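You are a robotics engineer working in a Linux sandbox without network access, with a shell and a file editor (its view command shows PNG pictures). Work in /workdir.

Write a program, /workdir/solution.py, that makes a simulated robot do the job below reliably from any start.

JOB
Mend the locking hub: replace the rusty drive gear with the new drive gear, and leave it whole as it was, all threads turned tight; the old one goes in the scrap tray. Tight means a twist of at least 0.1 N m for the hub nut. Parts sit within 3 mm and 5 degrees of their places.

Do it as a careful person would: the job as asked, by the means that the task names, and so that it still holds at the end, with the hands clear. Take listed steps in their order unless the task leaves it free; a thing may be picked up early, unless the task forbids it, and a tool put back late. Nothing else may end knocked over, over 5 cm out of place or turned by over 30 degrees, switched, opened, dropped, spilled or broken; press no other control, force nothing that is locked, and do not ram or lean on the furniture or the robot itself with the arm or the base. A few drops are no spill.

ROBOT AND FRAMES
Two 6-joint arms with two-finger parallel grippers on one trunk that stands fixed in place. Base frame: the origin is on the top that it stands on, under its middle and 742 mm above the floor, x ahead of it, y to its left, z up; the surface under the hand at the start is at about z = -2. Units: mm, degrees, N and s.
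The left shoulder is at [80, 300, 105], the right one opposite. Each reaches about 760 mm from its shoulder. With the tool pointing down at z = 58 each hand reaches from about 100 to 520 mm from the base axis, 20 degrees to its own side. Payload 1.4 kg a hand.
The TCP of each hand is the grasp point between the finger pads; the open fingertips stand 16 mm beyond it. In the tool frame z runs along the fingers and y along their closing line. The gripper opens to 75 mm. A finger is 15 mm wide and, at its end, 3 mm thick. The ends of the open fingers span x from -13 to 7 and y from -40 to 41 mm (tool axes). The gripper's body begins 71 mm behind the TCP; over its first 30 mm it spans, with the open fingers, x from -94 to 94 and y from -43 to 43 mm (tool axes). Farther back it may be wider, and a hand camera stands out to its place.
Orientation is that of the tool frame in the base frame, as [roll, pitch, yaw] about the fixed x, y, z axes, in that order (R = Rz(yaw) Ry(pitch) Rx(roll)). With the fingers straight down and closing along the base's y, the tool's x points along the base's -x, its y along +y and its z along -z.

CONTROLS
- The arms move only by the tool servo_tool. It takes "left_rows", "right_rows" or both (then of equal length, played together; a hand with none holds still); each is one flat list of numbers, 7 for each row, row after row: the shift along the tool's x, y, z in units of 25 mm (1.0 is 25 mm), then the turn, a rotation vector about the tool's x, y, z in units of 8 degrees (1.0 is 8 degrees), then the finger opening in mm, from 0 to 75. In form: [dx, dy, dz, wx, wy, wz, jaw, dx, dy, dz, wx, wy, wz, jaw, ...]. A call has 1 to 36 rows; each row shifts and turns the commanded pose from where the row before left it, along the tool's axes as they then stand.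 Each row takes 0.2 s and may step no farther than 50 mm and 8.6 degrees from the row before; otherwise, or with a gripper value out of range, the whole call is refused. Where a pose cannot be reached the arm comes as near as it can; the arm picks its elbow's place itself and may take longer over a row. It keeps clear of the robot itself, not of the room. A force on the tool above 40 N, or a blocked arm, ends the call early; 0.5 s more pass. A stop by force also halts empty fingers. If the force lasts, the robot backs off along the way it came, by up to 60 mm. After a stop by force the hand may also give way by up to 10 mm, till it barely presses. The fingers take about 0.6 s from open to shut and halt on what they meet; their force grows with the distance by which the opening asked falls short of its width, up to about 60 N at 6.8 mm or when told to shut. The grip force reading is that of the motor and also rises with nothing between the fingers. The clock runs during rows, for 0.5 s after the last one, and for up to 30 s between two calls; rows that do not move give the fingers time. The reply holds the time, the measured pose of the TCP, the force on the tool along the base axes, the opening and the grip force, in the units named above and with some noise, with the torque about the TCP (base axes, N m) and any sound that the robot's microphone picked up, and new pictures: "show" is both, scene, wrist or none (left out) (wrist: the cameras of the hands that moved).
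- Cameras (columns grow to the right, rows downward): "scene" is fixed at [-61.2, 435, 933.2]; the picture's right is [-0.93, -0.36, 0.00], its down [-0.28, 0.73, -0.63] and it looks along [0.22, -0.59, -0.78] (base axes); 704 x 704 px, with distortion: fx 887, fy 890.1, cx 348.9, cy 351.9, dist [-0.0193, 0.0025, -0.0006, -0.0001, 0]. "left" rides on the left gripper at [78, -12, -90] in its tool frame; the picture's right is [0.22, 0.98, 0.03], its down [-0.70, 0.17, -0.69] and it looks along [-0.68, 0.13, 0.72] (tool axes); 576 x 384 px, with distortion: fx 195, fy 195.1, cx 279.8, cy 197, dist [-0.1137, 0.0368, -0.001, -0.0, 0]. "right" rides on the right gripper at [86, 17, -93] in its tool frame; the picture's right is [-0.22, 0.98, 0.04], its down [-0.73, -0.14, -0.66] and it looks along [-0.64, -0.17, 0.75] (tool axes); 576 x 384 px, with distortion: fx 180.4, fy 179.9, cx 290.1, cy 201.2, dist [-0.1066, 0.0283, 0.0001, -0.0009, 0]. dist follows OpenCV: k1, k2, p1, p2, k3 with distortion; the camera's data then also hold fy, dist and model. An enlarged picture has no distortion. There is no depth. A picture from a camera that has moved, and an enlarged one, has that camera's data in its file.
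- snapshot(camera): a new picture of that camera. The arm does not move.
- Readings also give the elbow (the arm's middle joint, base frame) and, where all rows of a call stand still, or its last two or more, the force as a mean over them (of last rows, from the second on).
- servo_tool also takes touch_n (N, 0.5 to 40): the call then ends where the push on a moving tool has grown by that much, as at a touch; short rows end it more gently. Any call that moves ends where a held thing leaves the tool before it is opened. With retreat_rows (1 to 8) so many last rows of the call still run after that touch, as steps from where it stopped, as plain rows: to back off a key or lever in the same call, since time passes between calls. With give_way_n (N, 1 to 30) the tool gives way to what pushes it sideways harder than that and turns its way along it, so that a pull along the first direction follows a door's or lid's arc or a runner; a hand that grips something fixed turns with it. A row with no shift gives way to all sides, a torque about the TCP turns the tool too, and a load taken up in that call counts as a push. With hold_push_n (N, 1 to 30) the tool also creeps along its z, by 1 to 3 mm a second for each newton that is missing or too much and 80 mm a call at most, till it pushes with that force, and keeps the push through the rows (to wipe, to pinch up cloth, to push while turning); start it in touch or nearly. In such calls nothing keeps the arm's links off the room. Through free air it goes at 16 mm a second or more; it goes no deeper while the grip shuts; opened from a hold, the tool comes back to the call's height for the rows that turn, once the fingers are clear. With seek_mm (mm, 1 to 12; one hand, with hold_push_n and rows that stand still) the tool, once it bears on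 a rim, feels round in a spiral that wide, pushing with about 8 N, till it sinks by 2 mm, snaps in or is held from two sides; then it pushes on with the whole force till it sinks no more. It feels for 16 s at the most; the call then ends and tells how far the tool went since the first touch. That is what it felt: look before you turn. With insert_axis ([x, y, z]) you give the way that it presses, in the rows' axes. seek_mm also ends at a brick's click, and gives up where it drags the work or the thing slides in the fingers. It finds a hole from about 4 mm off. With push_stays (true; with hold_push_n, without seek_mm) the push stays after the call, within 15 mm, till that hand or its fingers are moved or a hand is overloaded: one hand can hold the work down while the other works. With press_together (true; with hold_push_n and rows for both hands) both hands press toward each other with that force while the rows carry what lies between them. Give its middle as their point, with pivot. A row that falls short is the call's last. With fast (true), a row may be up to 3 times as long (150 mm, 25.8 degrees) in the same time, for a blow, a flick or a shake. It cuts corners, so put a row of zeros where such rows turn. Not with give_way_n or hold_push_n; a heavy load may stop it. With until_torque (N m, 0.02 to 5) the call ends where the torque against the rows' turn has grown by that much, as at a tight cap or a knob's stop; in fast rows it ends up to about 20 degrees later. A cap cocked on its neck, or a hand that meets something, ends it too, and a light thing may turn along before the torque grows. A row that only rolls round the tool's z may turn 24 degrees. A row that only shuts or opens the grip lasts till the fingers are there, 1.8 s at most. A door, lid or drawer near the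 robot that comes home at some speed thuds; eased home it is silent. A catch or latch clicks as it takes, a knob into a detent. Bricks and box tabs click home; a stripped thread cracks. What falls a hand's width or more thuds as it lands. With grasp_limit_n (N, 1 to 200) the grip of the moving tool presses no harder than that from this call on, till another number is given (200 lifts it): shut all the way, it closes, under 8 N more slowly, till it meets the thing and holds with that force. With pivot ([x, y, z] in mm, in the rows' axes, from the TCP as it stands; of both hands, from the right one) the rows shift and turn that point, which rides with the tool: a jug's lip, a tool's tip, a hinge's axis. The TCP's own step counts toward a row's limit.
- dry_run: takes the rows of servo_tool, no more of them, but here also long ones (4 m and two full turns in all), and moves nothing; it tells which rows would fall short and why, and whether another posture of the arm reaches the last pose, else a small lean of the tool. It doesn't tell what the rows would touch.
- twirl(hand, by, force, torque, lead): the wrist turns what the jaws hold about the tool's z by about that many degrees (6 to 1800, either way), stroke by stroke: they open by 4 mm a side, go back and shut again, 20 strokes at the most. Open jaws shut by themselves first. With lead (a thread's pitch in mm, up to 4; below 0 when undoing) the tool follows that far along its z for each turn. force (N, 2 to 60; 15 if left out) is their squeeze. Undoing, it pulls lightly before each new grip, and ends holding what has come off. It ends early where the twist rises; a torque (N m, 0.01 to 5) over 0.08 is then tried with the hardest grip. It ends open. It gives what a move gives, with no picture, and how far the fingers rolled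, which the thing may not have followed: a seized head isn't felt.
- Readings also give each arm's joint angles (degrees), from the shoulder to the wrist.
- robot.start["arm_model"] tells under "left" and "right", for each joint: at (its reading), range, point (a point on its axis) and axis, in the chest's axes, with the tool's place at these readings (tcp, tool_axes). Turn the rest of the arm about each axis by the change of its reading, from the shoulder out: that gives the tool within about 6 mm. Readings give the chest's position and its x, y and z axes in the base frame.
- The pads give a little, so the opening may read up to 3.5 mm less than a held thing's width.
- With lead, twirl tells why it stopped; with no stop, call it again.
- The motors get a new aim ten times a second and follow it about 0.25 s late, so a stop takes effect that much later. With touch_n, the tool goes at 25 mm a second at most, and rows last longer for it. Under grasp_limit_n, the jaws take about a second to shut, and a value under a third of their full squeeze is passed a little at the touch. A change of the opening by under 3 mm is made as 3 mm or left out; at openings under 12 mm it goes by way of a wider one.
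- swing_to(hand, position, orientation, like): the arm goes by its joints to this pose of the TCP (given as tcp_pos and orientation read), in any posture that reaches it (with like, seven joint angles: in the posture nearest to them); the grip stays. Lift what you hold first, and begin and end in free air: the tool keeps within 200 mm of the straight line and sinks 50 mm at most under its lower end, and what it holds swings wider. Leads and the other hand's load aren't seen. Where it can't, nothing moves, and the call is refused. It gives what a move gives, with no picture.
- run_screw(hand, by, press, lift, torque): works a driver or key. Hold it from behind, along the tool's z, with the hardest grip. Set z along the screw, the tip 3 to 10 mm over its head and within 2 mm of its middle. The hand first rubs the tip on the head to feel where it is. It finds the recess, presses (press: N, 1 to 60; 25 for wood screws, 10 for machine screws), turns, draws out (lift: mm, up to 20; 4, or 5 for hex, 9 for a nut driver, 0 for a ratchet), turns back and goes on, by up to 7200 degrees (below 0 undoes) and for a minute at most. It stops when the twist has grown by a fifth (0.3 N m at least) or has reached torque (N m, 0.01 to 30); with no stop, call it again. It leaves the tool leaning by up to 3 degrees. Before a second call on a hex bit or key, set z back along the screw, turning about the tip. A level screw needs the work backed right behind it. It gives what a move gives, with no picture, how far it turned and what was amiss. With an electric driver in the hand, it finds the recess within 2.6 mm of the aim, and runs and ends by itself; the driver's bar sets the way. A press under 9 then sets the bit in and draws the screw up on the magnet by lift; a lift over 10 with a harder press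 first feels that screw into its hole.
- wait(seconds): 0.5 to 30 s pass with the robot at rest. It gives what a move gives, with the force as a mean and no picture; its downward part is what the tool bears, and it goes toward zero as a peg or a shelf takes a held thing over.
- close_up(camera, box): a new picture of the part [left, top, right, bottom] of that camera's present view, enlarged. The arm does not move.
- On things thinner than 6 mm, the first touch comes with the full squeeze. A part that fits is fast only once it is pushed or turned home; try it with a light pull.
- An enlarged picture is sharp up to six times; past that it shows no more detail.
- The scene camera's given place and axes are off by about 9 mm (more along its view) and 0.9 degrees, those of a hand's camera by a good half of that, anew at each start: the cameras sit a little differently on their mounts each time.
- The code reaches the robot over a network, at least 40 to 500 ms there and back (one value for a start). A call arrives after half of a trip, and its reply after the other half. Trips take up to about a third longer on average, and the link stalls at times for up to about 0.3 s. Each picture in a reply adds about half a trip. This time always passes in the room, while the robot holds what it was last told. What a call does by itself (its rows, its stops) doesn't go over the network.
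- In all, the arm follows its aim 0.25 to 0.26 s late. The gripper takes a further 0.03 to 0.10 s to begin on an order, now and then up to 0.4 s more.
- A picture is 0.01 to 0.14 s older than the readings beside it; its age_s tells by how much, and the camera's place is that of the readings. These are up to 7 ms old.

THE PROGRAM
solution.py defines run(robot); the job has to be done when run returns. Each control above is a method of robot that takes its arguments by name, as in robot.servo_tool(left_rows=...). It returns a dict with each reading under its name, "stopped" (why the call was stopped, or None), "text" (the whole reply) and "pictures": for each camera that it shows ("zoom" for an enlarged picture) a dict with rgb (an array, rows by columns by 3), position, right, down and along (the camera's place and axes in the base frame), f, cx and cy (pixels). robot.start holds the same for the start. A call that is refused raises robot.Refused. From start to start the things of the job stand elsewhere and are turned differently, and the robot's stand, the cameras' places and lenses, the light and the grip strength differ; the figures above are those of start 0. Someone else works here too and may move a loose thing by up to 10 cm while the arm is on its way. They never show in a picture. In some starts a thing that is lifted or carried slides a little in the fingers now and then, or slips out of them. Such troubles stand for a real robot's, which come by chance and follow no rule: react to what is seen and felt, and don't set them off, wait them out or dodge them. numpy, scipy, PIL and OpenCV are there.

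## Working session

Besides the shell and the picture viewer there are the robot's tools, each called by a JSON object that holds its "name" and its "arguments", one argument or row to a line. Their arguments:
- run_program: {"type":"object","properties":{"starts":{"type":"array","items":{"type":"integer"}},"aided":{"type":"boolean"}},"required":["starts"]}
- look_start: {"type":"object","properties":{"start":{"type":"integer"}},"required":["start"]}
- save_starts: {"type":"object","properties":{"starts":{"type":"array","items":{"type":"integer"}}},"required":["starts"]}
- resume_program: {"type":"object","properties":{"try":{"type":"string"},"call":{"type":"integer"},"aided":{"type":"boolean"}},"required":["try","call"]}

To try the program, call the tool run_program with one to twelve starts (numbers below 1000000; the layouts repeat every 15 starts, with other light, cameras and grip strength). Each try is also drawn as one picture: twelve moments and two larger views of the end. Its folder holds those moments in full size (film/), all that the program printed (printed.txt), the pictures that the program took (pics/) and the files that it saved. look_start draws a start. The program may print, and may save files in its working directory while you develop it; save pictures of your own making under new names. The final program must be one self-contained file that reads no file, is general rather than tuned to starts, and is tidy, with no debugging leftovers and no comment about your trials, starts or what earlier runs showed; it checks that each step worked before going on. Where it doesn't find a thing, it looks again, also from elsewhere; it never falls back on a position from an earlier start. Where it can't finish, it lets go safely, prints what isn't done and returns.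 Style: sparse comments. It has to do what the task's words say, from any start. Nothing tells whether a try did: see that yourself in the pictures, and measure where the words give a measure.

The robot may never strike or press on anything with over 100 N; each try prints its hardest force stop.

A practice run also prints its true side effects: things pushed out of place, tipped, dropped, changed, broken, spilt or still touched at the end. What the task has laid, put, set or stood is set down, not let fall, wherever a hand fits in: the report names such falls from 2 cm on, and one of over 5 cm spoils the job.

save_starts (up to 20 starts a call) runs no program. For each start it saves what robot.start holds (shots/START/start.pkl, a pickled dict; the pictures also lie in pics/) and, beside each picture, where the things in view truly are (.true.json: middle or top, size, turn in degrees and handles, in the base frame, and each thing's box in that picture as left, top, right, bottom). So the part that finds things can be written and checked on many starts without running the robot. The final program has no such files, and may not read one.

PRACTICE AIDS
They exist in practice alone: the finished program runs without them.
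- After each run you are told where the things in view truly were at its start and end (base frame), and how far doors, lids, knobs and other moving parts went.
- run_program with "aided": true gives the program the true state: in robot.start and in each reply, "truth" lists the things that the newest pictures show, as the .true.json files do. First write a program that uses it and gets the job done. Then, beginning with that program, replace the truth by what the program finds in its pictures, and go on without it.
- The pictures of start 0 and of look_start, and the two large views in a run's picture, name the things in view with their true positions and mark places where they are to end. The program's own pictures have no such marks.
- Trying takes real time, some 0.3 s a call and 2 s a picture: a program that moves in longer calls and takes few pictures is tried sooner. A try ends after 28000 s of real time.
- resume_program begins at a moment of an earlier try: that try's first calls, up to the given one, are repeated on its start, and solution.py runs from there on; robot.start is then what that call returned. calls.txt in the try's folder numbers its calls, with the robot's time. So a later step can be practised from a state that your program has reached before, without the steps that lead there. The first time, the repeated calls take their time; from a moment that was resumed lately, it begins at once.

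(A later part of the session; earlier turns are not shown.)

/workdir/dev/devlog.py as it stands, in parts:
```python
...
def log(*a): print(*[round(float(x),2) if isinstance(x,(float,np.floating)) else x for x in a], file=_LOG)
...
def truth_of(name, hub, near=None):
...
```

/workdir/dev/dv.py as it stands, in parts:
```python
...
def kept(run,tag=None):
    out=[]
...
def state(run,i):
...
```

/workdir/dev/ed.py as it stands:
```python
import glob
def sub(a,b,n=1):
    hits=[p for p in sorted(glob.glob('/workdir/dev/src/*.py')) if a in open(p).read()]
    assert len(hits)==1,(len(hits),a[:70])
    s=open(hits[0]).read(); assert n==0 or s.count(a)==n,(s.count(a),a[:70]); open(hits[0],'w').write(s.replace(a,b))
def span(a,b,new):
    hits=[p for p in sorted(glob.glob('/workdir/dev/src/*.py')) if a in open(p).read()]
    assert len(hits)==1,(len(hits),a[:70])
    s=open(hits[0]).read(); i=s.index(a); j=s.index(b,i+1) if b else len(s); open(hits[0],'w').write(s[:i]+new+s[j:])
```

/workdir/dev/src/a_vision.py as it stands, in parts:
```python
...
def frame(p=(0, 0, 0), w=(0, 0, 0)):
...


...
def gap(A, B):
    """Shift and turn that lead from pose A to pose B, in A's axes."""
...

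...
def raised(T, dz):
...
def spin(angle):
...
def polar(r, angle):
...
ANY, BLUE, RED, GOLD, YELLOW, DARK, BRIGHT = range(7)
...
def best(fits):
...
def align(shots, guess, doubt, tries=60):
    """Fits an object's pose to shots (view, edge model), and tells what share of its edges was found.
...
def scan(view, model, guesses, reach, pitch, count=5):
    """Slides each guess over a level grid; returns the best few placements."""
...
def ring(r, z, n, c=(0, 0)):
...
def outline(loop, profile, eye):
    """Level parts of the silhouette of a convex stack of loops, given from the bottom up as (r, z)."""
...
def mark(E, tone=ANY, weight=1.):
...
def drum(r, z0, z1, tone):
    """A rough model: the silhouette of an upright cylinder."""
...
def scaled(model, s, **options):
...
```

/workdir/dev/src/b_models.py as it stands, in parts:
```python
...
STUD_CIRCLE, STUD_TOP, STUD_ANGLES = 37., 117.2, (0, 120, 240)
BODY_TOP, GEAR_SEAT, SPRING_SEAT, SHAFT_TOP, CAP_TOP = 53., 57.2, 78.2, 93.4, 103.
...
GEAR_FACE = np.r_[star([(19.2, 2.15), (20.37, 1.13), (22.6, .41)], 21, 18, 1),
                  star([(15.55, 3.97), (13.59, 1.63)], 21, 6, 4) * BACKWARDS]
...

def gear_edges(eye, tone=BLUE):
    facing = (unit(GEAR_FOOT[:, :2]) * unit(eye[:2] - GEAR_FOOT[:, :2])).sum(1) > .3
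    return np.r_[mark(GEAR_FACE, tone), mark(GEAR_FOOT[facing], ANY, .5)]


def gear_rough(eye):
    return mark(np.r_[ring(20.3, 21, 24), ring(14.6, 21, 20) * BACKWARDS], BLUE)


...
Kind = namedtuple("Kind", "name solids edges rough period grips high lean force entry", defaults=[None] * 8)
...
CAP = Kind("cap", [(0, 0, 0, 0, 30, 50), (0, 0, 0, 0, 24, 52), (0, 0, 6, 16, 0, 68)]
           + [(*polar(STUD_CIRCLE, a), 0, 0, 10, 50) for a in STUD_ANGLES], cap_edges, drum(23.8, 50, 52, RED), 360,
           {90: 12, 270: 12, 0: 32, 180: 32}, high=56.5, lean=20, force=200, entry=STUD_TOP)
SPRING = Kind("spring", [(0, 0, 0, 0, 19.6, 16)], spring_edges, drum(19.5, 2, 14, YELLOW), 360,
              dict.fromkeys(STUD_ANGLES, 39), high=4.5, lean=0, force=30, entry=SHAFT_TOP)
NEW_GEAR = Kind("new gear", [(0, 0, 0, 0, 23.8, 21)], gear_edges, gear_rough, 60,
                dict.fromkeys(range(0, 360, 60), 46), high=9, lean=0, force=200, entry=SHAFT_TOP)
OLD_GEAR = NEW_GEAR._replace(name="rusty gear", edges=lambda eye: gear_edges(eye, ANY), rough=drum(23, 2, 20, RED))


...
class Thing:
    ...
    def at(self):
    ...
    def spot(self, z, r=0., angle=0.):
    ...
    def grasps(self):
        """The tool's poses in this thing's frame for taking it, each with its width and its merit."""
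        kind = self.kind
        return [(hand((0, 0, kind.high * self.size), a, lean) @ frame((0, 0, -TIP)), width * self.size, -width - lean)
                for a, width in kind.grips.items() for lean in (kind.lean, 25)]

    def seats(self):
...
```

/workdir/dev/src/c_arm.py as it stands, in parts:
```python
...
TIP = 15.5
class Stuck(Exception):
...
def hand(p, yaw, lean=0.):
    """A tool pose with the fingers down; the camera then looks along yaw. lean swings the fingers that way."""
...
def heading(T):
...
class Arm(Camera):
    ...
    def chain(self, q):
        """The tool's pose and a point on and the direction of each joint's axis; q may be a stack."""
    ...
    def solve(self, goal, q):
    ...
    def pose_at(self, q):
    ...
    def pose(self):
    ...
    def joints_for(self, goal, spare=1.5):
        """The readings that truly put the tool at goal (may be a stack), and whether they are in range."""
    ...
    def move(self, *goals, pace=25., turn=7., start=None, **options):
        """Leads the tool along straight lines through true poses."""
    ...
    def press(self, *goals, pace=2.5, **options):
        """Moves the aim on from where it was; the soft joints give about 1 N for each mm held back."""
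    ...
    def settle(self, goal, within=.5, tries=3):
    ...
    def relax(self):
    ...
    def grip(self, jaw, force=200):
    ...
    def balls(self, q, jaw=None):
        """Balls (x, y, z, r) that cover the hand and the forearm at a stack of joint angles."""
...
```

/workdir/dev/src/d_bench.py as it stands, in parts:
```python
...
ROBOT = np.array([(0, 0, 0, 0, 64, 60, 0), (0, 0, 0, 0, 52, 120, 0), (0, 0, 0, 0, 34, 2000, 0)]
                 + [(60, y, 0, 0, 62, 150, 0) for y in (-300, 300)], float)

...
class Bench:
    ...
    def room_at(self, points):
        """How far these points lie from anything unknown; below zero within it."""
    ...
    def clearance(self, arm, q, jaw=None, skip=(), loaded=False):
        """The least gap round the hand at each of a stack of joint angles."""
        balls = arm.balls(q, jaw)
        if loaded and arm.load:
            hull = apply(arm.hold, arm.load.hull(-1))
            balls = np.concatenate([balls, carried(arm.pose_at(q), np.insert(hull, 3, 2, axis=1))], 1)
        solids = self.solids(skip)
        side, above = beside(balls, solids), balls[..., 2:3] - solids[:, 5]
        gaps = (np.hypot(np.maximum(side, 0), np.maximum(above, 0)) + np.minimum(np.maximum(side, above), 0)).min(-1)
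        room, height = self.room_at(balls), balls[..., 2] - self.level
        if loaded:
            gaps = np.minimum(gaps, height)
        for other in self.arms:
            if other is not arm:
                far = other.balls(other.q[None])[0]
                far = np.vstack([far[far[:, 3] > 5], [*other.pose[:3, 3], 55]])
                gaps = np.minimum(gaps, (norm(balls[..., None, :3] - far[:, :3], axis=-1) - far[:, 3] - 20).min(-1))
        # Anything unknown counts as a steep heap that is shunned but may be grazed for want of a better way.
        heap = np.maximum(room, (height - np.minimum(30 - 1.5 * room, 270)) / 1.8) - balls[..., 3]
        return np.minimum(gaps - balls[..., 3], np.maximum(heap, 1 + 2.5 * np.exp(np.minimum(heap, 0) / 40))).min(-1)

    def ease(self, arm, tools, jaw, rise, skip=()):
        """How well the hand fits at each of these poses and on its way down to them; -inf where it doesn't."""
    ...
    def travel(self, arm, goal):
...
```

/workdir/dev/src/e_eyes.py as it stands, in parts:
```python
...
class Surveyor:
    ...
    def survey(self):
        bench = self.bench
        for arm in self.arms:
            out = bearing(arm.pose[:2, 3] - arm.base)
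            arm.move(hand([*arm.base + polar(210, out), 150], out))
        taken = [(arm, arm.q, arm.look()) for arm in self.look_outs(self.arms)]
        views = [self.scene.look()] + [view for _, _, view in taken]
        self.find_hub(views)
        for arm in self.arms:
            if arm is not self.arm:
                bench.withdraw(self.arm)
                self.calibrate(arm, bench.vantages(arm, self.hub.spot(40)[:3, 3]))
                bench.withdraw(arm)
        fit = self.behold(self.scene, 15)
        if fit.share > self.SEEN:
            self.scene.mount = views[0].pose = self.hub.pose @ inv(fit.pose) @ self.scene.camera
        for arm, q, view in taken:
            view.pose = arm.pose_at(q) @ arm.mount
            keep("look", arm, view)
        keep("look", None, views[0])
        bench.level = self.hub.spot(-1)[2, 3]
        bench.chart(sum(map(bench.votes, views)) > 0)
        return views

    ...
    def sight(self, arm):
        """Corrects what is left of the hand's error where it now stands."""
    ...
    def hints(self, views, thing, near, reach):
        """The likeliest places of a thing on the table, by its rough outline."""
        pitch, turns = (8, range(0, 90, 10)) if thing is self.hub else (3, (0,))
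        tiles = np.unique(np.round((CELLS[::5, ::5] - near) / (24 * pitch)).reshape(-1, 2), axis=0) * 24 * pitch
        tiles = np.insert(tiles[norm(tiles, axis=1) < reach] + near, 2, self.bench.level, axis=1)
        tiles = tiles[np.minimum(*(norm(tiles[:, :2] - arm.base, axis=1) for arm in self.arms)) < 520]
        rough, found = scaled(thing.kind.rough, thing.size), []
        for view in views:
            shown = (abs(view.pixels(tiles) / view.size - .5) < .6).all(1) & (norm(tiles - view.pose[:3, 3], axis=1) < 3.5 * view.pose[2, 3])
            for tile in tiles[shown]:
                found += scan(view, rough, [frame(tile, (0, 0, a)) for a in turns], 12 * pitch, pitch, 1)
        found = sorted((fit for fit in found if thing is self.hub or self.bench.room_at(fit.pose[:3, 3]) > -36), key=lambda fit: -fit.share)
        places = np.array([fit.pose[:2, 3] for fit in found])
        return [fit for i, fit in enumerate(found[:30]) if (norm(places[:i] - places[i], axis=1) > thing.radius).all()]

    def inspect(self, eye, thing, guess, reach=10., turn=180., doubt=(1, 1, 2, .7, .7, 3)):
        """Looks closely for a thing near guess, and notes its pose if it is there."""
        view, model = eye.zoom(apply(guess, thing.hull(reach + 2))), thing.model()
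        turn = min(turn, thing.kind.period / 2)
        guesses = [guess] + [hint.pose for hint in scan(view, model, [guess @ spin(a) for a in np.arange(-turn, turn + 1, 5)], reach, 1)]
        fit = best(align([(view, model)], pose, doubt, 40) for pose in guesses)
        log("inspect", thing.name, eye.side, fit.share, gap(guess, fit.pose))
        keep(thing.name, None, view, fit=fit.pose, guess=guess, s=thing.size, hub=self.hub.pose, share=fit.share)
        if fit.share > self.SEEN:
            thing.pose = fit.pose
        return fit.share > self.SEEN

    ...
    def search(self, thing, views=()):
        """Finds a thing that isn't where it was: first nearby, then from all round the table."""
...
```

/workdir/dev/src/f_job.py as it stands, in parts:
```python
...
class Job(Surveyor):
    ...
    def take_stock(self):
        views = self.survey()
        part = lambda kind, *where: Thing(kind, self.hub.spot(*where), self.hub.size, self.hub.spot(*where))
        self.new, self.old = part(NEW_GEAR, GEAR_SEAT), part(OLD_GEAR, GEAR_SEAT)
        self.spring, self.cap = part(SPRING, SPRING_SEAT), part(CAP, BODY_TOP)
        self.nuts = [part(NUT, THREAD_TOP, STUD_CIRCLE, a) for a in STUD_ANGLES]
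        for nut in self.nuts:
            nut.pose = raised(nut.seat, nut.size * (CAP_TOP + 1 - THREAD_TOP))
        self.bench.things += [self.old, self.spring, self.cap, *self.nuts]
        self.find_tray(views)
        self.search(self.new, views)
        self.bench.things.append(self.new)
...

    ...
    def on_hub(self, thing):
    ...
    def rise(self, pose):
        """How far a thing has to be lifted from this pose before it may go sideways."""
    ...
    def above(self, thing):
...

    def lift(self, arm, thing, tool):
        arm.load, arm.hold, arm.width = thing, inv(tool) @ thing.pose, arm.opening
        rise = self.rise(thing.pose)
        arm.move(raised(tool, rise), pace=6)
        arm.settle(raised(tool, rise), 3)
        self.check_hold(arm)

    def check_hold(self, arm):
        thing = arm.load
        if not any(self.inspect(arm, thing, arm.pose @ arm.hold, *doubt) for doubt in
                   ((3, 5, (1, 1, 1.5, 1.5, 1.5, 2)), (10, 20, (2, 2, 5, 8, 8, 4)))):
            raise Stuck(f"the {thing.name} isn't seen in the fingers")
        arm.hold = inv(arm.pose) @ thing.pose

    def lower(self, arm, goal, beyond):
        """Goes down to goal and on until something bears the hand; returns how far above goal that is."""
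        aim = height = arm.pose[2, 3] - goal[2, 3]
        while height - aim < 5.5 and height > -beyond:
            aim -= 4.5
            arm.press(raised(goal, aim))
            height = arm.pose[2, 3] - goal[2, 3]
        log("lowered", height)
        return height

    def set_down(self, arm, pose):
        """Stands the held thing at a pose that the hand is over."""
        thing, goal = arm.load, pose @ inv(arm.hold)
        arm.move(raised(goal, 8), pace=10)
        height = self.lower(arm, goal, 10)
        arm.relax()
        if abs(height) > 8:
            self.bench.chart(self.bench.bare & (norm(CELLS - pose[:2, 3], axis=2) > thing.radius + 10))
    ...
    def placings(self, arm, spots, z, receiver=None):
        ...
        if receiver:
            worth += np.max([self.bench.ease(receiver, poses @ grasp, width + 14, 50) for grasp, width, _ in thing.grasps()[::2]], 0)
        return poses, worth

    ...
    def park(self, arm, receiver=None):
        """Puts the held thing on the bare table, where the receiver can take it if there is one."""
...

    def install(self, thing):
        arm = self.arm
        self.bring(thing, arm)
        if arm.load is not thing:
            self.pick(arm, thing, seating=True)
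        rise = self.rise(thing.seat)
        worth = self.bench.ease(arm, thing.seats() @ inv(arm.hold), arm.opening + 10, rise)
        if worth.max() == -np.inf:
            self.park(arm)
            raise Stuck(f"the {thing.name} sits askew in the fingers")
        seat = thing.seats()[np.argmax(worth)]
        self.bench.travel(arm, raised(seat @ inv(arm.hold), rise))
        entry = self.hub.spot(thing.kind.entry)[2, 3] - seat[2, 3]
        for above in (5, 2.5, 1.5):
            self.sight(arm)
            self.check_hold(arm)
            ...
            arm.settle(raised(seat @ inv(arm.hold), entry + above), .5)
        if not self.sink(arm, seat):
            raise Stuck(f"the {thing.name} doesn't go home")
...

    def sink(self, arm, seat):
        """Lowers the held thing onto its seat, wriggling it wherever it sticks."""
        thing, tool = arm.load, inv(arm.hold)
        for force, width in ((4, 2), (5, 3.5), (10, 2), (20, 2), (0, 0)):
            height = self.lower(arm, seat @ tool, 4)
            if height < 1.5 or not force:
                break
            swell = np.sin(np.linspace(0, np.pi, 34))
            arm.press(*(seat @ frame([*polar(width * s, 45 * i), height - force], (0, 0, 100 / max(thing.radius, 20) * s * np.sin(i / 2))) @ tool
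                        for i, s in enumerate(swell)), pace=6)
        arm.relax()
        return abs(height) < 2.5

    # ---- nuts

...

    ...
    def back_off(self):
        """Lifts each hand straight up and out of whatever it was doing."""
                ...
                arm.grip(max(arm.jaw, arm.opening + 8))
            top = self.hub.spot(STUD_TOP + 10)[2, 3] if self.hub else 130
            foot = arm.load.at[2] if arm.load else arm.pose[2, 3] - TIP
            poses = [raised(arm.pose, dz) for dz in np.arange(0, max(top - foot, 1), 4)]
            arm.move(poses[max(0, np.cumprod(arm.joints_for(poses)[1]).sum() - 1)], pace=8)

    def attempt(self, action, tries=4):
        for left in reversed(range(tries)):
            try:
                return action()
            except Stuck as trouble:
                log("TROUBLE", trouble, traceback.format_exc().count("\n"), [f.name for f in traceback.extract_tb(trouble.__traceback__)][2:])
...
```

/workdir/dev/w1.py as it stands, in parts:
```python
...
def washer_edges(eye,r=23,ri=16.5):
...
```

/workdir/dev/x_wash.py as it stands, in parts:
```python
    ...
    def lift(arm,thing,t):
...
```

View /workdir/dev/t.png

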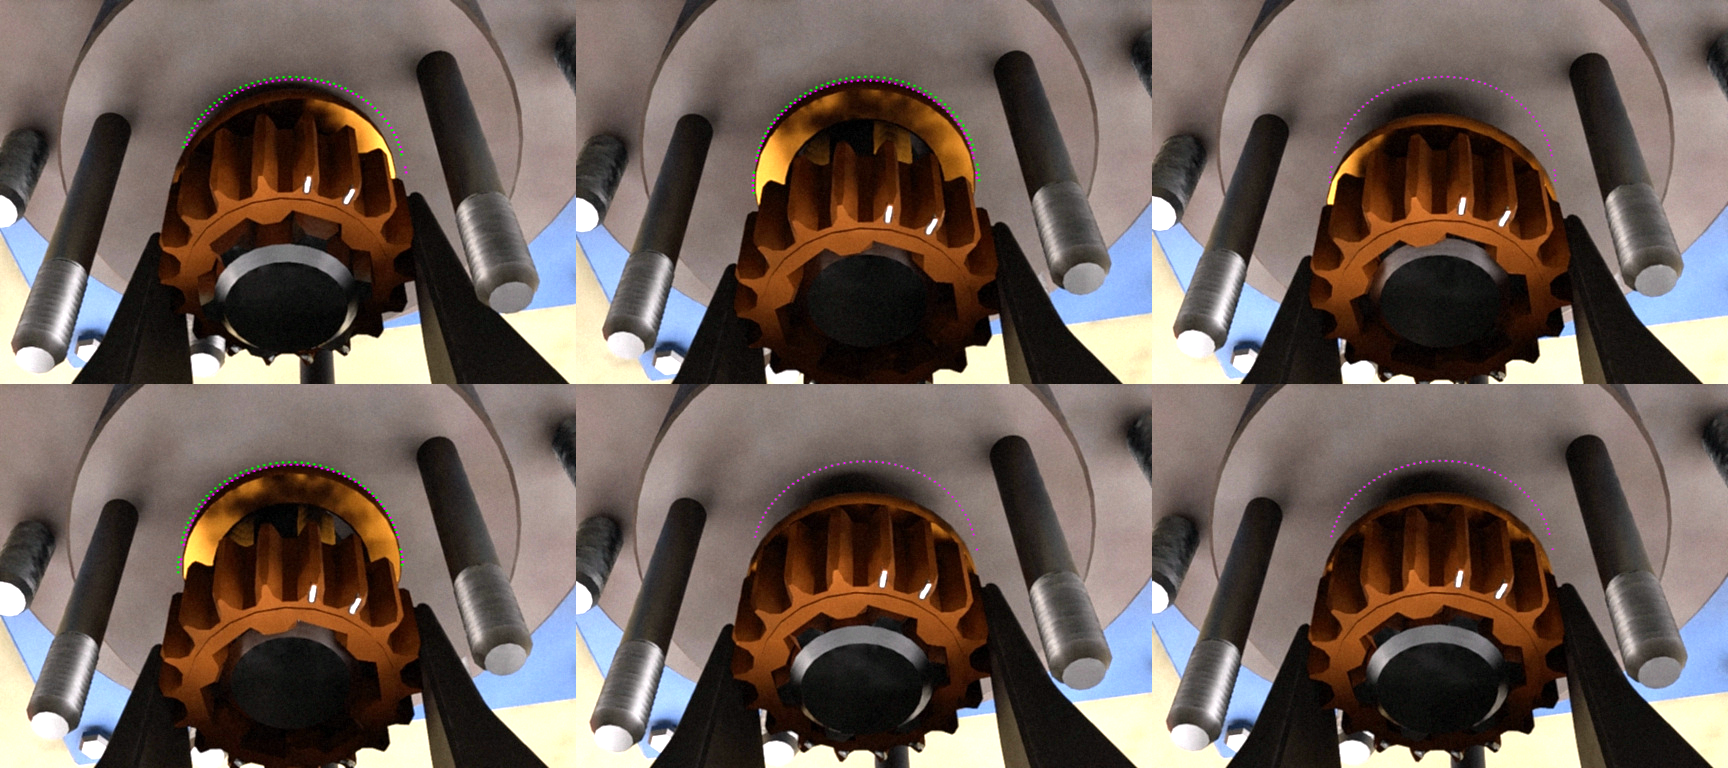

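```bash
cd /workdir/dev; awk '/=== step 8/,0' ../runs/016_start2/log.txt | cut -c1-170 | head -24; python3 - <<'E'
from dv import *
j=state('016_start2',8); arm=j.arm; g=j.new; b=j.bench
print(g.at,g.yaw,arm.limits.T)
for grasp,w,m in g.grasps():
    T=g.pose@grasp
    (q,f),(q2,f2)=arm.joints_for(T,3),arm.joints_for(raised(T,42),.5)
    print(round(heading(T)),q.round(),f,f2,b.clearance(arm,q[None],w+14,[g]),b.ease(arm,T[None],w+14,42,[g]), b.ease(arm, g.seats() @ grasp, w + 12, j.rise(g.seat), [g, *j.above(g)]))
E
```

```text
=== step 8 begins after call 334 cpu 46
   #335 se l 25  t=688 p=173.0,320.1,77.5 o=-177.5,1.4,111.7 F=-0.6,-1.3,0.0 T=0.04,-0.01,0.0 j=61.9 g=0.0 !!  left hand out of reach, approached as far as the arm can: r
inspect new gear left 0.7 [-2.05  3.11 -2.58  1.7   0.12  0.67]
   #337 se l 6  t=689 p=172.9,320.6,77.5 o=-177.5,1.4,111.7 F=1.1,0.3,0.5 T=0.05,-0.02,-0.03 j=61.9 g=0.0 !!  left hand out of reach, approached as far as the arm can: ro
   #338 se l 6  t=690 p=172.9,320.6,77.5 o=-177.5,1.4,111.7 F=0.4,-0.7,0.4 T=0.03,-0.03,0.08 j=61.9 g=0.0 !!  left hand out of reach, approached as far as the arm can: ro
   #339 se l 6  t=691 p=172.9,320.6,77.5 o=-177.5,1.4,111.7 F=0.7,-1.0,-0.4 T=0.01,-0.02,0.05 j=61.9 g=0.1 !!  left hand out of reach, approached as far as the arm can: r
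inspect new gear left 0.66 [-0.2   0.75  0.41  0.41 -0.22  0.07]
   #341 se l 8  t=693 p=172.9,320.6,77.5 o=-177.5,1.4,111.7 F=0.7,-0.8,-0.1 T=0.09,-0.05,-0.01 j=61.9 g=0.0 !!  left hand out of reach, approached as far as the arm can: 
   #342 se l 8  t=694 p=172.9,320.6,77.5 o=-177.5,1.4,111.7 F=0.4,-0.4,-0.3 T=0.02,0.01,0.03 j=61.9 g=0.0 !!  left hand out of reach, approached as far as the arm can: ro
   #343 se l 8  t=694 p=172.9,320.6,77.5 o=-177.5,1.4,111.7 F=-0.5,-1.2,0.4 T=0.03,0.01,0.01 j=61.9 g=0.0 !!  left hand out of reach, approached as far as the arm can: ro
   #344 se l 1 grasp_=200 t=696 p=172.3,319.1,77.4 o=-177.2,1.6,111.6 F=-1.2,1.6,0.6 T=0.01,-0.04,-0.05 j=0.0 g=41.6
picked new gear 0.0 47.41
   #345 se l 1 grasp_=200 t=697 p=172.2,319.2,77.4 o=-177.1,1.6,111.7 F=1.2,-0.3,1.3 T=0.01,-0.01,-0.01 j=61.0 g=0.0
TROUBLE the fingers missed the new gear 12 ['install', 'pick']
   #346 se l 1 grasp_=200 t=698 p=171.8,319.3,77.1 o=-177.0,1.6,111.8 F=0.0,0.3,0.7 T=0.02,0.0,0.01 j=69.0 g=0.2
   #347 se l 8  t=701 p=169.9,319.4,127.9 o=-176.6,1.3,111.8 F=-0.5,0.5,-0.8 T=-0.03,0.02,-0.01 j=69.0 g=0.0
   #348 se r 1 grasp_=200 t=702 p=236.1,-383.5,200.6 o=-179.9,11.5,154.3 F=-0.3,0.8,0.3 T=-0.04,0.02,-0.04 j=36.0 g=0.0
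   #349 se r 2  t=703 p=236.1,-383.5,200.6 o=-179.9,11.5,154.3 F=-0.3,0.7,0.1 T=0.01,-0.02,-0.02 j=36.0 g=0.0
TROUBLE the hand can't get at the new gear 15 ['install', 'bring', 'pick']
   #350 se l 1 grasp_=200 t=704 p=169.3,319.6,128.1 o=-176.5,1.2,111.8 F=-1.2,-0.7,-0.7 T=0.03,0.0,0.02 j=75.0 g=0.0
   #351 se l 2  t=705 p=169.3,319.6,128.1 o=-176.5,1.2,111.8 F=-1.1,0.3,-0.7 T=0.0,0.0,0.02 j=75.0 g=0.1
   #352 se r 1 grasp_=200 t=706 p=236.1,-383.5,200.6 o=-179.9,11.5,154.3 F=0.0,-0.1,-0.4 T=0.0,0.01,0.03 j=43.9 g=0.0
   #353 se r 2  t=707 p=236.1,-383.5,200.6 o=-179.9,11.5,154.3 F=0.2,0.1,-0.8 T=0.01,0.0,0.02 j=43.9 g=0.1
TROUBLE the hand can't get at the new gear 15 ['install', 'bring', 'pick']
[173.52 329.17  -0.29] -12.770357800814539 [[-148.  -88.    2.  -88.    2. -118.]
 [ 173.  118.  175.   88.  178.  118.]]
-13 [-10. -21. 146.  59.  87. -18.] True True [-40.37] [-inf] [21.72  -inf  -inf  -inf 20.76  -inf]
-13 [-29. -51. 157.  58.  72. -34.] True True [-41.35] [-inf] [-inf -inf -inf -inf -inf -inf]
47 [-26. -21. 146.  59.  87.  27.] True True [-11.67] [-inf] [ -inf  -inf  -inf 20.76  -inf 21.72]
47 [ -5. -51. 157.  58. 104.  44.] True True [-14.08] [-inf] [-inf -inf -inf -inf -inf -inf]
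107 [-38. -30. 151.  63.  88.  75.] True True [1.5] [-7.36] [ -inf  -inf 20.76  -inf 21.72  -inf]
107 [ -1. -28. 149.  70. 111. 113.] True True [1.7] [-8.44] [-inf -inf -inf -inf -inf -inf]
167 [-33. -44. 155.  72.  87. 140.] False False [-38.32] [-inf] [ -inf 20.76  -inf 21.72  -inf  -inf]
167 [-11. -14. 143.  78.  97. 162.] False False [3.05] [-inf] [-inf -inf -inf -inf -inf -inf]
-133 [  -3.  -44.  155.   72.   87. -131.] False False [-35.63] [-inf] [20.76  -inf 21.72  -inf  -inf  -inf]
-133 [ -25.  -15.  143.   78.   78. -155.] False False [5.68] [-inf] [-inf -inf -inf -inf -inf -inf]
-73 [  2. -31. 150.  63.  87. -66.] True True [1.77] [-5.87] [ -inf 21.72  -inf  -inf  -inf 20.76]
-73 [ -35.  -28.  150.   70.   64. -105.] True True [1.61] [-8.47] [-inf -inf -inf -inf -inf -inf]
```

```bash
cd /workdir/dev; grep -h "#335\|#337 " ../runs/016_start2/log.txt | cut -c100-700; python3 - <<'E'
from dv import *
for d in sorted(glob.glob('/workdir/shots/*'),key=lambda s:int(s.split('/')[-1])):
    T=[]
    for f in glob.glob(d+'/pics/*.true.json')+glob.glob(d+'/*.true.json'):
        t=json.load(open(f)); T+=t if isinstance(t,list) else t.get('things',[])
    g=[t for t in T if 'new' in t['name']]
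    if g:
        c=np.array(g[0]['centre'][:2]); print(d.split('/')[-1],c,[round(norm(c-(60,y))) for y in (300,-300)])
j=state('016_start2',8); arm=j.arm
T=frame((172.9,320.6,77.5)); T[:3,:3]=Rotation.from_euler('xyz',(-177.5,1.4,111.7),degrees=True).as_matrix()
q=arm.solve(T,np.array([-38,-30,140,63,88,75.]))[0]; print(q, arm.chain(q)[1]); B=arm.balls(q[None],62)[0]; d=norm(B[:,:2]-arm.base,axis=1)-B[:,3]; print(np.c_[B,d][np.argsort(d)[:6]])
E
```

```text
9 g=0.0 !!  left hand out of reach, approached as far as the arm can: row 23 (row 23: the arm would meet the robot's body; short by 22.0 mm and 1.0 degrees)
 g=0.0 !!  left hand out of reach, approached as far as the arm can: row 1 (row 1: the arm would meet the robot's body; short by 11.0 mm and 0.0 degrees)
0 [131.  -8.] [316, 301]
1 [ 203. -135.] [458, 218]
2 [160. 332.] [105, 640]
3 [-31. 105.] [215, 415]
4 [145.  40.] [274, 350]
5 [146.  47.] [267, 357]
6 [263. -11.] [371, 353]
7 [ 52. 112.] [188, 412]
8 [-17. 118.] [198, 425]
9 [133.  -9.] [318, 300]
10 [232.  -7.] [352, 340]
11 [234. 269.] [177, 595]
12 [144. -31.] [341, 282]
13 [137. 112.] [203, 419]
14 [157. 144.] [184, 454]
15 [131.  -8.] [316, 301]
16 [ 203. -135.] [458, 218]
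17 [160. 332.] [105, 640]
18 [-31. 105.] [215, 415]
19 [145.  40.] [274, 350]
[  5.91 -30.64 137.51  74.69  87.6  297.54] [[ 59.9  300.1   64.2 ]
 [ 79.79 298.01 105.1 ]
 [-54.06 311.83 332.29]
 [196.51 285.9  318.62]
 [233.69 282.07 243.5 ]
 [193.35 284.85 209.35]]
[[ 46.17 301.46 326.82  38.   -24.2 ]
 [ 96.29 296.27 324.09  38.    -1.41]
 [ -3.94 306.64 329.56  38.    26.18]
 [146.4  291.09 321.35  38.    48.97]
 [136.65 303.6  132.27   1.    75.83]
 [136.43 310.18 126.78   1.    76.19]]
```

```bash
cd /workdir/runs/016_start2; ls film; python3 -c "
import cv2,glob
f=sorted(glob.glob('film/*'))
print([cv2.imread(x).shape for x in f[-3:]])"
```

```text
00_0s.png
01_27s.png
02_72s.png
03_94s.png
04_124s.png
05_164s.png
06_237s.png
07_299s.png
08_377s.png
09_452s.png
10_632s.png
11_707s.png
[(400, 640, 3), (400, 640, 3), (400, 640, 3)]
```

```bash
cd /workdir/dev; grep -h "refit\|new gear" ../runs/016_start2/log.txt | head -12; python3 - <<'E'
from dv import *
for k in kept('016_start2','new gear'):
    print(k['call'],k['fit'][:3,3],[t['centre'] for t in k['truth'] if 'new' in t['name']])
for k in kept('016_start2','look')[:3]:
    print(k['call'],[t['centre'] for t in k['truth'] if 'new' in t['name']])
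E
grep -h -m3 -i "dry" ../runs/00*/log.txt ../runs/00*/printed.txt | cut -c1-400 | head
```

```text
refit [211.81 126.85   1.94] -1.19 103.0 1.48
refit [210.16 128.63   1.83] -4.04 105.1 2.41
refit [210.79 124.53  -0.3 ] -3.71 104.0 4.86
refit [211.77 123.81   0.46] -3.98 103.5 5.22
refit [207.69 119.85   0.31] -5.4 103.5 5.36
refit [209.76 119.57  -0.05] -4.88 103.3 5.65
refit [209.63 118.35   0.73] -5.08 103.1 6.0
inspect new gear scene 0.32 [  1.52  -0.83   0.01  -1.05   0.41 -12.77]
inspect new gear left 0.7 [-2.05  3.11 -2.58  1.7   0.12  0.67]
inspect new gear left 0.66 [-0.2   0.75  0.41  0.41 -0.22  0.07]
picked new gear 0.0 47.41
TROUBLE the fingers missed the new gear 12 ['install', 'pick']
64 [173.52 329.17  -0.29] [[160.0, 332.0, 6.0]]
336 [172.18 332.61  -2.92] [[160.0, 332.0, 6.0]]
340 [172.15 333.39  -2.5 ] [[160.0, 332.0, 6.0]]
62 [[160.0, 332.0, 6.0]]
62 [[160.0, 332.0, 6.0]]
62 [[160.0, 332.0, 6.0]]
```

View /workdir/runs/016_start2/film/11_707s.png

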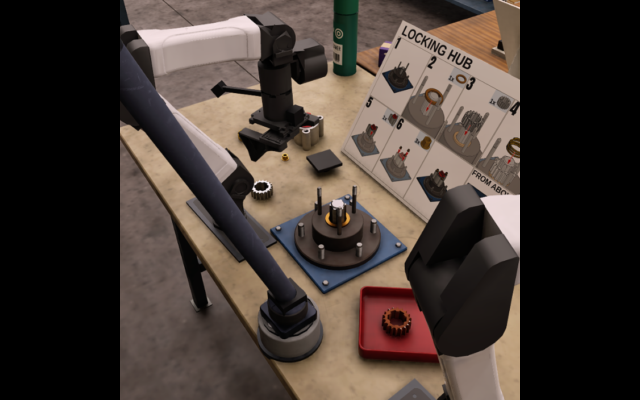

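```bash
cd /workdir/dev; cat > x_dry.py <<'E'
def extra(job):
    import re
    arm=job.arms[0]
    arm.move(hand([*arm.base+polar(230,15),120],15)); arm.grip(62)
    first=True
    for az in (15,):
      for z in (25,70):
        for lean in (-25,0,25):
            out=[]
            for h in range(-120,121,20):
                cur=arm.chain(arm.aim)[0]; P=[hand([*arm.base+polar(r,az),zz],az+h,lean) for r,zz in [(230,120)]+[(r,z) for r in range(200,75,-5)]]
                rows=[gap(a,b) for a,b in zip([cur]+P,P)]
                r=SPY.r.dry_run(left_rows=[float(x) for row in rows for x in (*row[:3]/25,*row[3:]/8,62)])
                if first: log(r['text']); first=False
                m=re.search(r'row (\d+)[^a-z]*([^;]*)',r['text'])
                log('D',z,lean,h,r['text'][:200].replace('\n',' '))
E
./mk None 0 x_dry.py
```

```text
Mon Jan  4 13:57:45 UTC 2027
```

{"name": "run_program", "arguments": {
  "starts": [2],
  "aided": true
}}

```text
start 2: the program ran to its end; ended at 21 s after 80 calls; force stops 0; side effects: none; picture: runs/026_start2/film.png
truly, at the start (base frame, mm): new drive gear middle [160.0, 332.0, 6.0], turned -132.0 degrees; hub cap middle [207.0, 119.0, 87.0], turned -94.0 degrees; hub nut middle [237.0, 117.0, 111.0], turned 12.0 degrees; hub nut middle [182.0, 154.0, 110.0], turned 168.0 degrees; hub nut middle [177.0, 88.0, 110.0], turned 126.0 degrees; scrap top [167.0, -122.0, -1.0], turned -132.0 degrees; washer rest middle [323.0, 320.0, 8.0], turned -101.0 degrees; leaflet middle [479.0, 114.0, 138.0], turned -94.0 degrees; wheel studs box middle [575.0, -390.0, 21.0], turned -93.0 degrees; scrap tray middle [167.0, -122.0, 9.0], turned -132.0 degrees; headlamp bulb box middle [757.0, -342.0, 46.0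], turned 135.0 degrees
truly, at the end (base frame, mm): new drive gear middle [160.0, 332.0, 6.0], turned -132.0 degrees; hub cap middle [207.0, 119.0, 87.0], turned -94.0 degrees; hub nut middle [237.0, 117.0, 111.0], turned 12.0 degrees; hub nut middle [182.0, 154.0, 110.0], turned 168.0 degrees; hub nut middle [177.0, 88.0, 110.0], turned 126.0 degrees; scrap top [167.0, -122.0, -1.0], turned -132.0 degrees; washer rest middle [323.0, 320.0, 8.0], turned -101.0 degrees; wheel studs box middle [575.0, -390.0, 21.0], turned -93.0 degrees; scrap tray middle [167.0, -122.0, 9.0], turned -132.0 degrees; leaflet middle [479.0, 114.0, 138.0], turned -94.0 degrees; headlamp bulb box middle [757.0, -342.0, 46.0], turned 135.0 degrees
```

```bash
cd /workdir/dev; sed -n 3,9p ../runs/026_start2/log.txt | cut -c1-500
```

```text
   #2 se l 1 grasp_=200 t=3 p=282.6,360.3,119.6 o=179.7,0.1,-165.0 F=1.6,0.8,0.2 T=-0.01,-0.03,0.02 j=61.9 g=0.0
left hand would fall short: row 17, 18, 19, 20, 21, 22, 23, 24, 25, 26 (row 17: the arm would meet the robot's body; short by 7.0 mm and 0.0 degrees; no clear posture reaches the last pose from here)
D 25 -25 -120 left hand would fall short: row 17, 18, 19, 20, 21, 22, 23, 24, 25, 26 (row 17: the arm would meet the robot's body; short by 7.0 mm and 0.0 degrees; no clear posture reaches the last pose from here)
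D 25 -25 -100 left hand would fall short: row 20, 21, 22, 23, 24, 25, 26 (row 20: the arm would meet the robot's body; short by 6.0 mm and 0.0 degrees; no clear posture reaches the last pose from here)
D 25 -25 -80 left hand would fall short: row 22, 23, 24, 25, 26 (row 22: the arm would meet the robot's body; short by 7.0 mm and 0.0 degrees; no clear posture reaches the last pose from here; it does with the too
D 25 -25 -60 left hand would fall short: row 22, 23, 24, 25, 26 (row 22: the arm would meet the robot's body; short by 3.0 mm and 0.0 degrees; no clear posture reaches the last pose from here; it does with the too
D 25 -25 -40 left hand would fall short: row 1, 20, 21, 22, 23, 24, 25, 26 (row 1: joint 4 at its end (1 is at the shoulder); short by 2.0 mm and 8.0 degrees; no clear posture reaches the last pose from here; it d
```

```bash
cd /workdir/dev; cat > d1.py <<'E'
from dv import *
import re
D={}
for l in open('../runs/026_start2/log.txt'):
    if l.startswith('D '):
        p=l.split(); z,lean,h=map(int,p[1:4]); m=re.search(r'short: row ([\d, ]+)\((.*?)[;(]',l)
        rows=[int(x) for x in m.group(1).replace(',',' ').split()] if m else []
        ok=[200-5*(i-2) for i in range(2,27) if i not in rows]
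        D[z,lean,h]=(min(ok) if ok else 0,'b' if m and 'body' in m.group(2) else 'j' if m else ' ')
j=state('016_start2',8); arm=j.arms[0]; arm.errors[:]=0; arm.rest=np.eye(4); b=j.bench; b.things=[]; b.room[:]=500
for z in (25,70):
    for lean in (-25,0,25):
        print(z,lean,' '.join(f'{D[z,lean,h][0]:4d}{D[z,lean,h][1]}' for h in range(-120,121,20)))
        out=[]
        for h in range(-120,121,20):
            rs=np.arange(200,75,-5); q,f=arm.joints_for([hand([*arm.base+polar(r,15),z],15+h,lean) for r in rs]); c=b.clearance(arm,q,62)
            out.append(min(rs[f&(c>.8)],default=0))
        print('  mine',' '.join(f'{x:4d} ' for x in out))
E
python3 d1.py
```

```text
25 -25  130b  115b  105b  105b  115j  115j  110j   90j   80j   85b  105b  130b  165b
  mine  140   120   110   115   130   135   130   120   105   100   110   120   140 
25 0  145b  125b  120b  115b  135b  160b  160b  120b   95b  115b  125b  125b  145b
  mine  135   120   120   110   150   175   175   160   120   110   120   120   135 
25 25    0j  125b  125b  130b  130b    0b    0b  155b  120b  130b  125b  125b    0j
  mine    0   120   120   125   160   200     0   180   125   125   120   120     0 
70 -25  145b  115b  110b   95b   95j   95j   90j   80j   85j   95b  110b  120b  145b
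  mine  140   120   110   100    95    80    80    80    90   100   110   120   140 
70 0  140b  115b  115b  110b  115b  135b  135b   80    95b  110b  120b  120b  135b
  mine  135   120   120   110   150   170   175   155   120   110   120   120   135 
70 25    0j  115b  125b  130b  130b  190b  200b  140b  115b  125b  125b  115b    0j
  mine    0   120   120   125   160   200     0   180   125   125   120   120     0 
```

```bash
cd /workdir/dev; python3 - <<'E'
from ed import *
sub('''def gear_edges(eye, tone=BLUE):''','''def gear_edges(eye):''')
sub("mark(GEAR_FACE, tone)","mark(GEAR_FACE)")
sub(''' edges=lambda eye: gear_edges(eye, ANY), rough=drum(23, 2, 20, RED))''',''' rough=drum(23, 2, 20, RED))
WASHER = Kind("washer", [(0, 0, 0, 0, 23, 4.2)], washer_edges, period=0)''')
sub('''def gear_rough(eye):''','''def washer_edges(eye):
    E = outline(lambda r, z: ring(r, z, 130), [(23, .3), (23, 4.2)], eye)
    return mark(E[E[:, :2] @ eye[:2] > 0])


def gear_rough(eye):''')
sub("dict.fromkeys(range(0, 360, 60), 46)","dict.fromkeys(range(0, 360, 20), 46)")
sub('''width * self.size, -width - lean)
                for a, width in kind.grips.items() for lean in (kind.lean, 25)]''','''width * self.size, -width - abs(lean))
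                for a, width in kind.grips.items() for lean in (kind.lean, 25, -28)]''')
sub("thing.grasps()[::2]","thing.grasps()[::3]")
sub("(60, y, 0, 0, 62, 150, 0)","(60, y, 0, 0, 52, 150, 0)")
sub('''        return np.minimum(gaps - balls[..., 3], np.maximum(heap, 1 + 2.5 * np.exp(np.minimum(heap, 0) / 40))).min(-1)''',
'''        gaps = np.minimum(gaps - balls[..., 3], np.maximum(heap, 1 + 2.5 * np.exp(np.minimum(heap, 0) / 40))).min(-1)
        wrist = arm.pose_at(q) @ (-30, 0, -100, 1)
        return np.minimum(gaps, norm(wrist[:, :2] - arm.base, axis=1) - 136)''')
# searching
sub('''        found = sorted((fit for fit in found if thing is self.hub or self.bench.room_at(fit.pose[:3, 3]) > -36), key=lambda fit: -fit.share)
''','''        vacant = lambda at: self.bench.room_at(at) > -36 and all(
            norm(at[:2] - other.at[:2]) > thing.radius for other in self.bench.things if other not in (thing, self.tray))
        found = sorted((fit for fit in found if thing is self.hub or vacant(fit.pose[:3, 3])), key=lambda fit: -fit.share)
''')
sub('''        self.spring, self.cap = part(SPRING, SPRING_SEAT), part(CAP, BODY_TOP)''','''        self.washer, self.spring, self.cap = part(WASHER, BODY_TOP), part(SPRING, SPRING_SEAT), part(CAP, BODY_TOP)''')
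span('    def lift(self','    def check_hold','''    def lift(self, arm, thing, tool):
        on_shaft = thing.kind.edges is gear_edges and self.on_hub(thing)
        arm.load, arm.hold, arm.width = thing, inv(tool) @ thing.pose, arm.opening
        rise = self.rise(thing.pose)
        if on_shaft:
            self.shed_washer(arm, tool @ arm.hold)
        arm.move(raised(tool, rise), pace=6)
        arm.settle(raised(tool, rise), 3)
        self.check_hold(arm)

    def shed_washer(self, arm, seat):
        """Keeps a lifted gear on the shaft until the washer, which may cling to it, is seen on its seat."""
        washer = self.washer
        for height in (15, 28):
            arm.move(raised(seat @ inv(arm.hold), height), pace=8)
            for count in range(1, 50):
                if self.inspect(arm, washer, washer.seat, 1, doubt=(.5, .5, .5, .3, .3, .1), sure=.5):
                    break
                if count % 15 == 0:
                    self.sink(arm, seat)
                self.wriggle(arm, raised(seat, height), 2.5)
            else:
                raise Stuck("the washer clings to the gear")

    def wriggle(self, arm, pose, width):
        """Circles and twists the held thing about a pose."""
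        twist, tool = 100 / max(arm.load.radius, 20), inv(arm.hold)
        arm.press(*(pose @ frame([*polar(width * swell, 45 * i), 0], (0, 0, twist * swell * np.sin(i / 2))) @ tool
                    for i, swell in enumerate(np.sin(np.linspace(0, np.pi, 34)))), pace=6)

''')
span('    def sink(self','    # ---- nuts','''    def sink(self, arm, seat):
        """Lowers the held thing onto its seat, wriggling it wherever it sticks."""
        for force, width in ((4, 2), (5, 3.5), (10, 2), (20, 2), (0, 0)):
            height = self.lower(arm, seat @ inv(arm.hold), 4)
            if height < 1.5 or not force:
                break
            self.wriggle(arm, raised(seat, height - force), width)
        arm.relax()
        return abs(height) < 2.5

''')
sub("doubt=(1, 1, 2, .7, .7, 3)):","doubt=(1, 1, 2, .7, .7, 3), sure=SEEN):")
sub('''        if fit.share > self.SEEN:
            thing.pose = fit.pose
        return fit.share > self.SEEN''','''        if fit.share > sure:
            thing.pose = fit.pose
        return fit.share > sure''')
E
cat > g2.py <<'E'
from dv import *
for r in ('016_start0','016_start3','016_start10','016_start2'):
    for k in kept(r,'new gear')[:9]+kept(r,'rusty'):
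        v=k['v']; m=scaled(gear_edges,k['s'])
        g=[k['guess']]+[h.pose for h in scan(v,m,[k['guess']@spin(a) for a in range(-30,31,5)],10,1)]
        f=best(align([(v,m)],p,(1,1,2,.7,.7,3),40) for p in g)
        print(r[4:],k['tag'][0],k['i'],*[round(align([(v,m)],f.pose@spin(a),(1,1,2,.7,.7,3),40).share,2) for a in (0,20,-20)],end=' | ')
    print()
    print('junk',[round(best(align([(k['v'],m)],p,(1,1,2,.7,.7,3),40) for p in [h.pose for h in scan(k['v'],m,[k['fit']@spin(a) for a in range(-30,31,5)],10,1)]).share,2) for k in kept(r,'cap')+kept(r,'spring')+kept(r,'hub')[:4]])
E
python3 g2.py
```

```text
start0 n 21 0.53 0.33 0.33 | start0 n 81 0.74 0.5 0.5 | start0 n 82 0.57 0.43 0.44 | start0 n 83 0.53 0.38 0.39 | start0 n 84 0.5 0.37 0.38 | start0 n 85 0.53 0.38 0.39 | start0 n 86 0.51 0.36 0.38 | start0 n 87 0.54 0.39 0.4 | start0 n 88 0.49 0.36 0.37 | start0 r 76 0.47 0.35 0.35 | start0 r 77 0.32 0.26 0.26 | start0 r 78 0.38 0.29 0.31 | start0 r 80 0.57 0.39 0.37 | 
junk [np.float64(0.26), np.float64(0.18), np.float64(0.17), np.float64(0.21), np.float64(0.2), np.float64(0.21), np.float64(0.24), np.float64(0.19), np.float64(0.27), np.float64(0.22), np.float64(0.26), np.float64(0.28)]
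start3 n 21 0.5 0.34 0.34 | start3 n 23 0.53 0.42 0.41 | start3 n 24 0.24 0.17 0.18 | start3 n 25 0.72 0.46 0.45 | start3 n 26 0.54 0.43 0.43 | start3 n 27 0.46 0.4 0.39 | start3 n 28 0.41 0.38 0.38 | start3 n 29 0.42 0.39 0.39 | start3 n 31 0.54 0.48 0.46 | start3 r 98 0.4 0.31 0.32 | start3 r 99 0.3 0.26 0.26 | start3 r 100 0.4 0.33 0.34 | start3 r 102 0.49 0.37 0.36 | 
junk [np.float64(0.24), np.float64(0.2), np.float64(0.18), np.float64(0.22), np.float64(0.2), np.float64(0.21), np.float64(0.25), np.float64(0.19), np.float64(0.26), np.float64(0.21), np.float64(0.21), np.float64(0.25)]
start10 n 21 0.38 0.33 0.33 | start10 n 22 0.71 0.46 0.48 | start10 n 99 0.61 0.43 0.41 | start10 n 100 0.53 0.41 0.42 | start10 n 101 0.5 0.37 0.37 | start10 n 102 0.54 0.4 0.41 | start10 n 103 0.5 0.37 0.37 | start10 n 104 0.51 0.39 0.4 | start10 n 105 0.54 0.4 0.4 | start10 r 94 0.45 0.32 0.34 | start10 r 95 0.33 0.26 0.25 | start10 r 96 0.47 0.35 0.34 | start10 r 98 0.61 0.42 0.42 | 
junk [np.float64(0.24), np.float64(0.16), np.float64(0.14), np.float64(0.22), np.float64(0.23), np.float64(0.24), np.float64(0.25), np.float64(0.19), np.float64(0.15), np.float64(0.33), np.float64(0.35), np.float64(0.21)]
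start2 n 21 0.38 0.31 0.31 | start2 n 78 0.74 0.47 0.47 | start2 n 79 0.7 0.46 0.46 | start2 r 73 0.45 0.32 0.32 | start2 r 74 0.35 0.26 0.26 | start2 r 75 0.42 0.35 0.35 | start2 r 77 0.53 0.37 0.37 | 
junk [np.float64(0.23), np.float64(0.24), np.float64(0.19), np.float64(0.22), np.float64(0.22), np.float64(0.21), np.float64(0.28), np.float64(0.2), np.float64(0.28), np.float64(0.24), np.float64(0.22), np.float64(0.3)]
```

```bash
cd /workdir/dev; python3 - <<'E'
from ed import *
sub("doubt=(1, 1, 2, .7, .7, 3), sure=SEEN):","doubt=(1, 1, 2, .7, .7, 3), sure=None):")
sub('''        if fit.share > sure:
            thing.pose = fit.pose
        return fit.share > sure''','''        found = fit.share > (sure or (.23 if reach < 5 else .34))
        if found:
            thing.pose = fit.pose
        return found''')
sub('''((3, 5, (1, 1, 1.5, 1.5, 1.5, 2)), (10, 20, (2, 2, 5, 8, 8, 4)))):''','''((3, 25 if thing is self.new else 5, (1, 1, 1.5, 1.5, 1.5, 2), .33), (10, 25, (2, 2, 5, 8, 8, 4), .27))):''')
span('        rise = self.rise(thing.seat)\n        worth','        if not self.sink','''        rise = self.rise(thing.seat)
        self.bench.travel(arm, raised(self.seat_for(arm) @ inv(arm.hold), rise))
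        entry = self.hub.spot(thing.kind.entry)[2, 3] - thing.seat[2, 3]
        for above in (5, 2.5, 1.5):
            self.sight(arm)
            self.check_hold(arm)
            seat = self.seat_for(arm)
            log("over seat", gap(seat, thing.pose), truth_of(thing.name, self.hub))
            arm.settle(raised(seat @ inv(arm.hold), entry + above), .5)
''')
sub('''    def install(self, thing):
        arm = self.arm
''','''    def seat_for(self, arm):
        """Of the held thing's equal ways to sit, the one that suits the hand best."""
        thing = arm.load
        worth = self.bench.ease(arm, thing.seats() @ inv(arm.hold), arm.opening + 10, self.rise(thing.seat))
        if worth.max() == -np.inf:
            self.back_off()
            self.park(arm)
            raise Stuck(f"the {thing.name} sat askew in the fingers")
        return thing.seats()[np.argmax(worth)]

    def install(self, thing):
        arm = self.arm
''')
span('''        for arm in self.arms:
            if not arm.load:
                arm.grip(max''','    def attempt','''        top = self.hub.spot(STUD_TOP + 10)[2, 3] if self.hub else 130
        for arm in self.arms:
            foot = arm.load.at[2] if arm.load else arm.pose[2, 3] - TIP
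            if foot < top:
                if not arm.load:
                    arm.grip(max(arm.jaw, arm.opening + 8))
                poses = [raised(arm.pose, dz) for dz in np.arange(0, top - foot, 4)]
                arm.move(poses[max(0, np.cumprod(arm.joints_for(poses)[1]).sum() - 1)], pace=8)

''')
E
./mk None 99
```

```text
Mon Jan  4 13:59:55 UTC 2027
```

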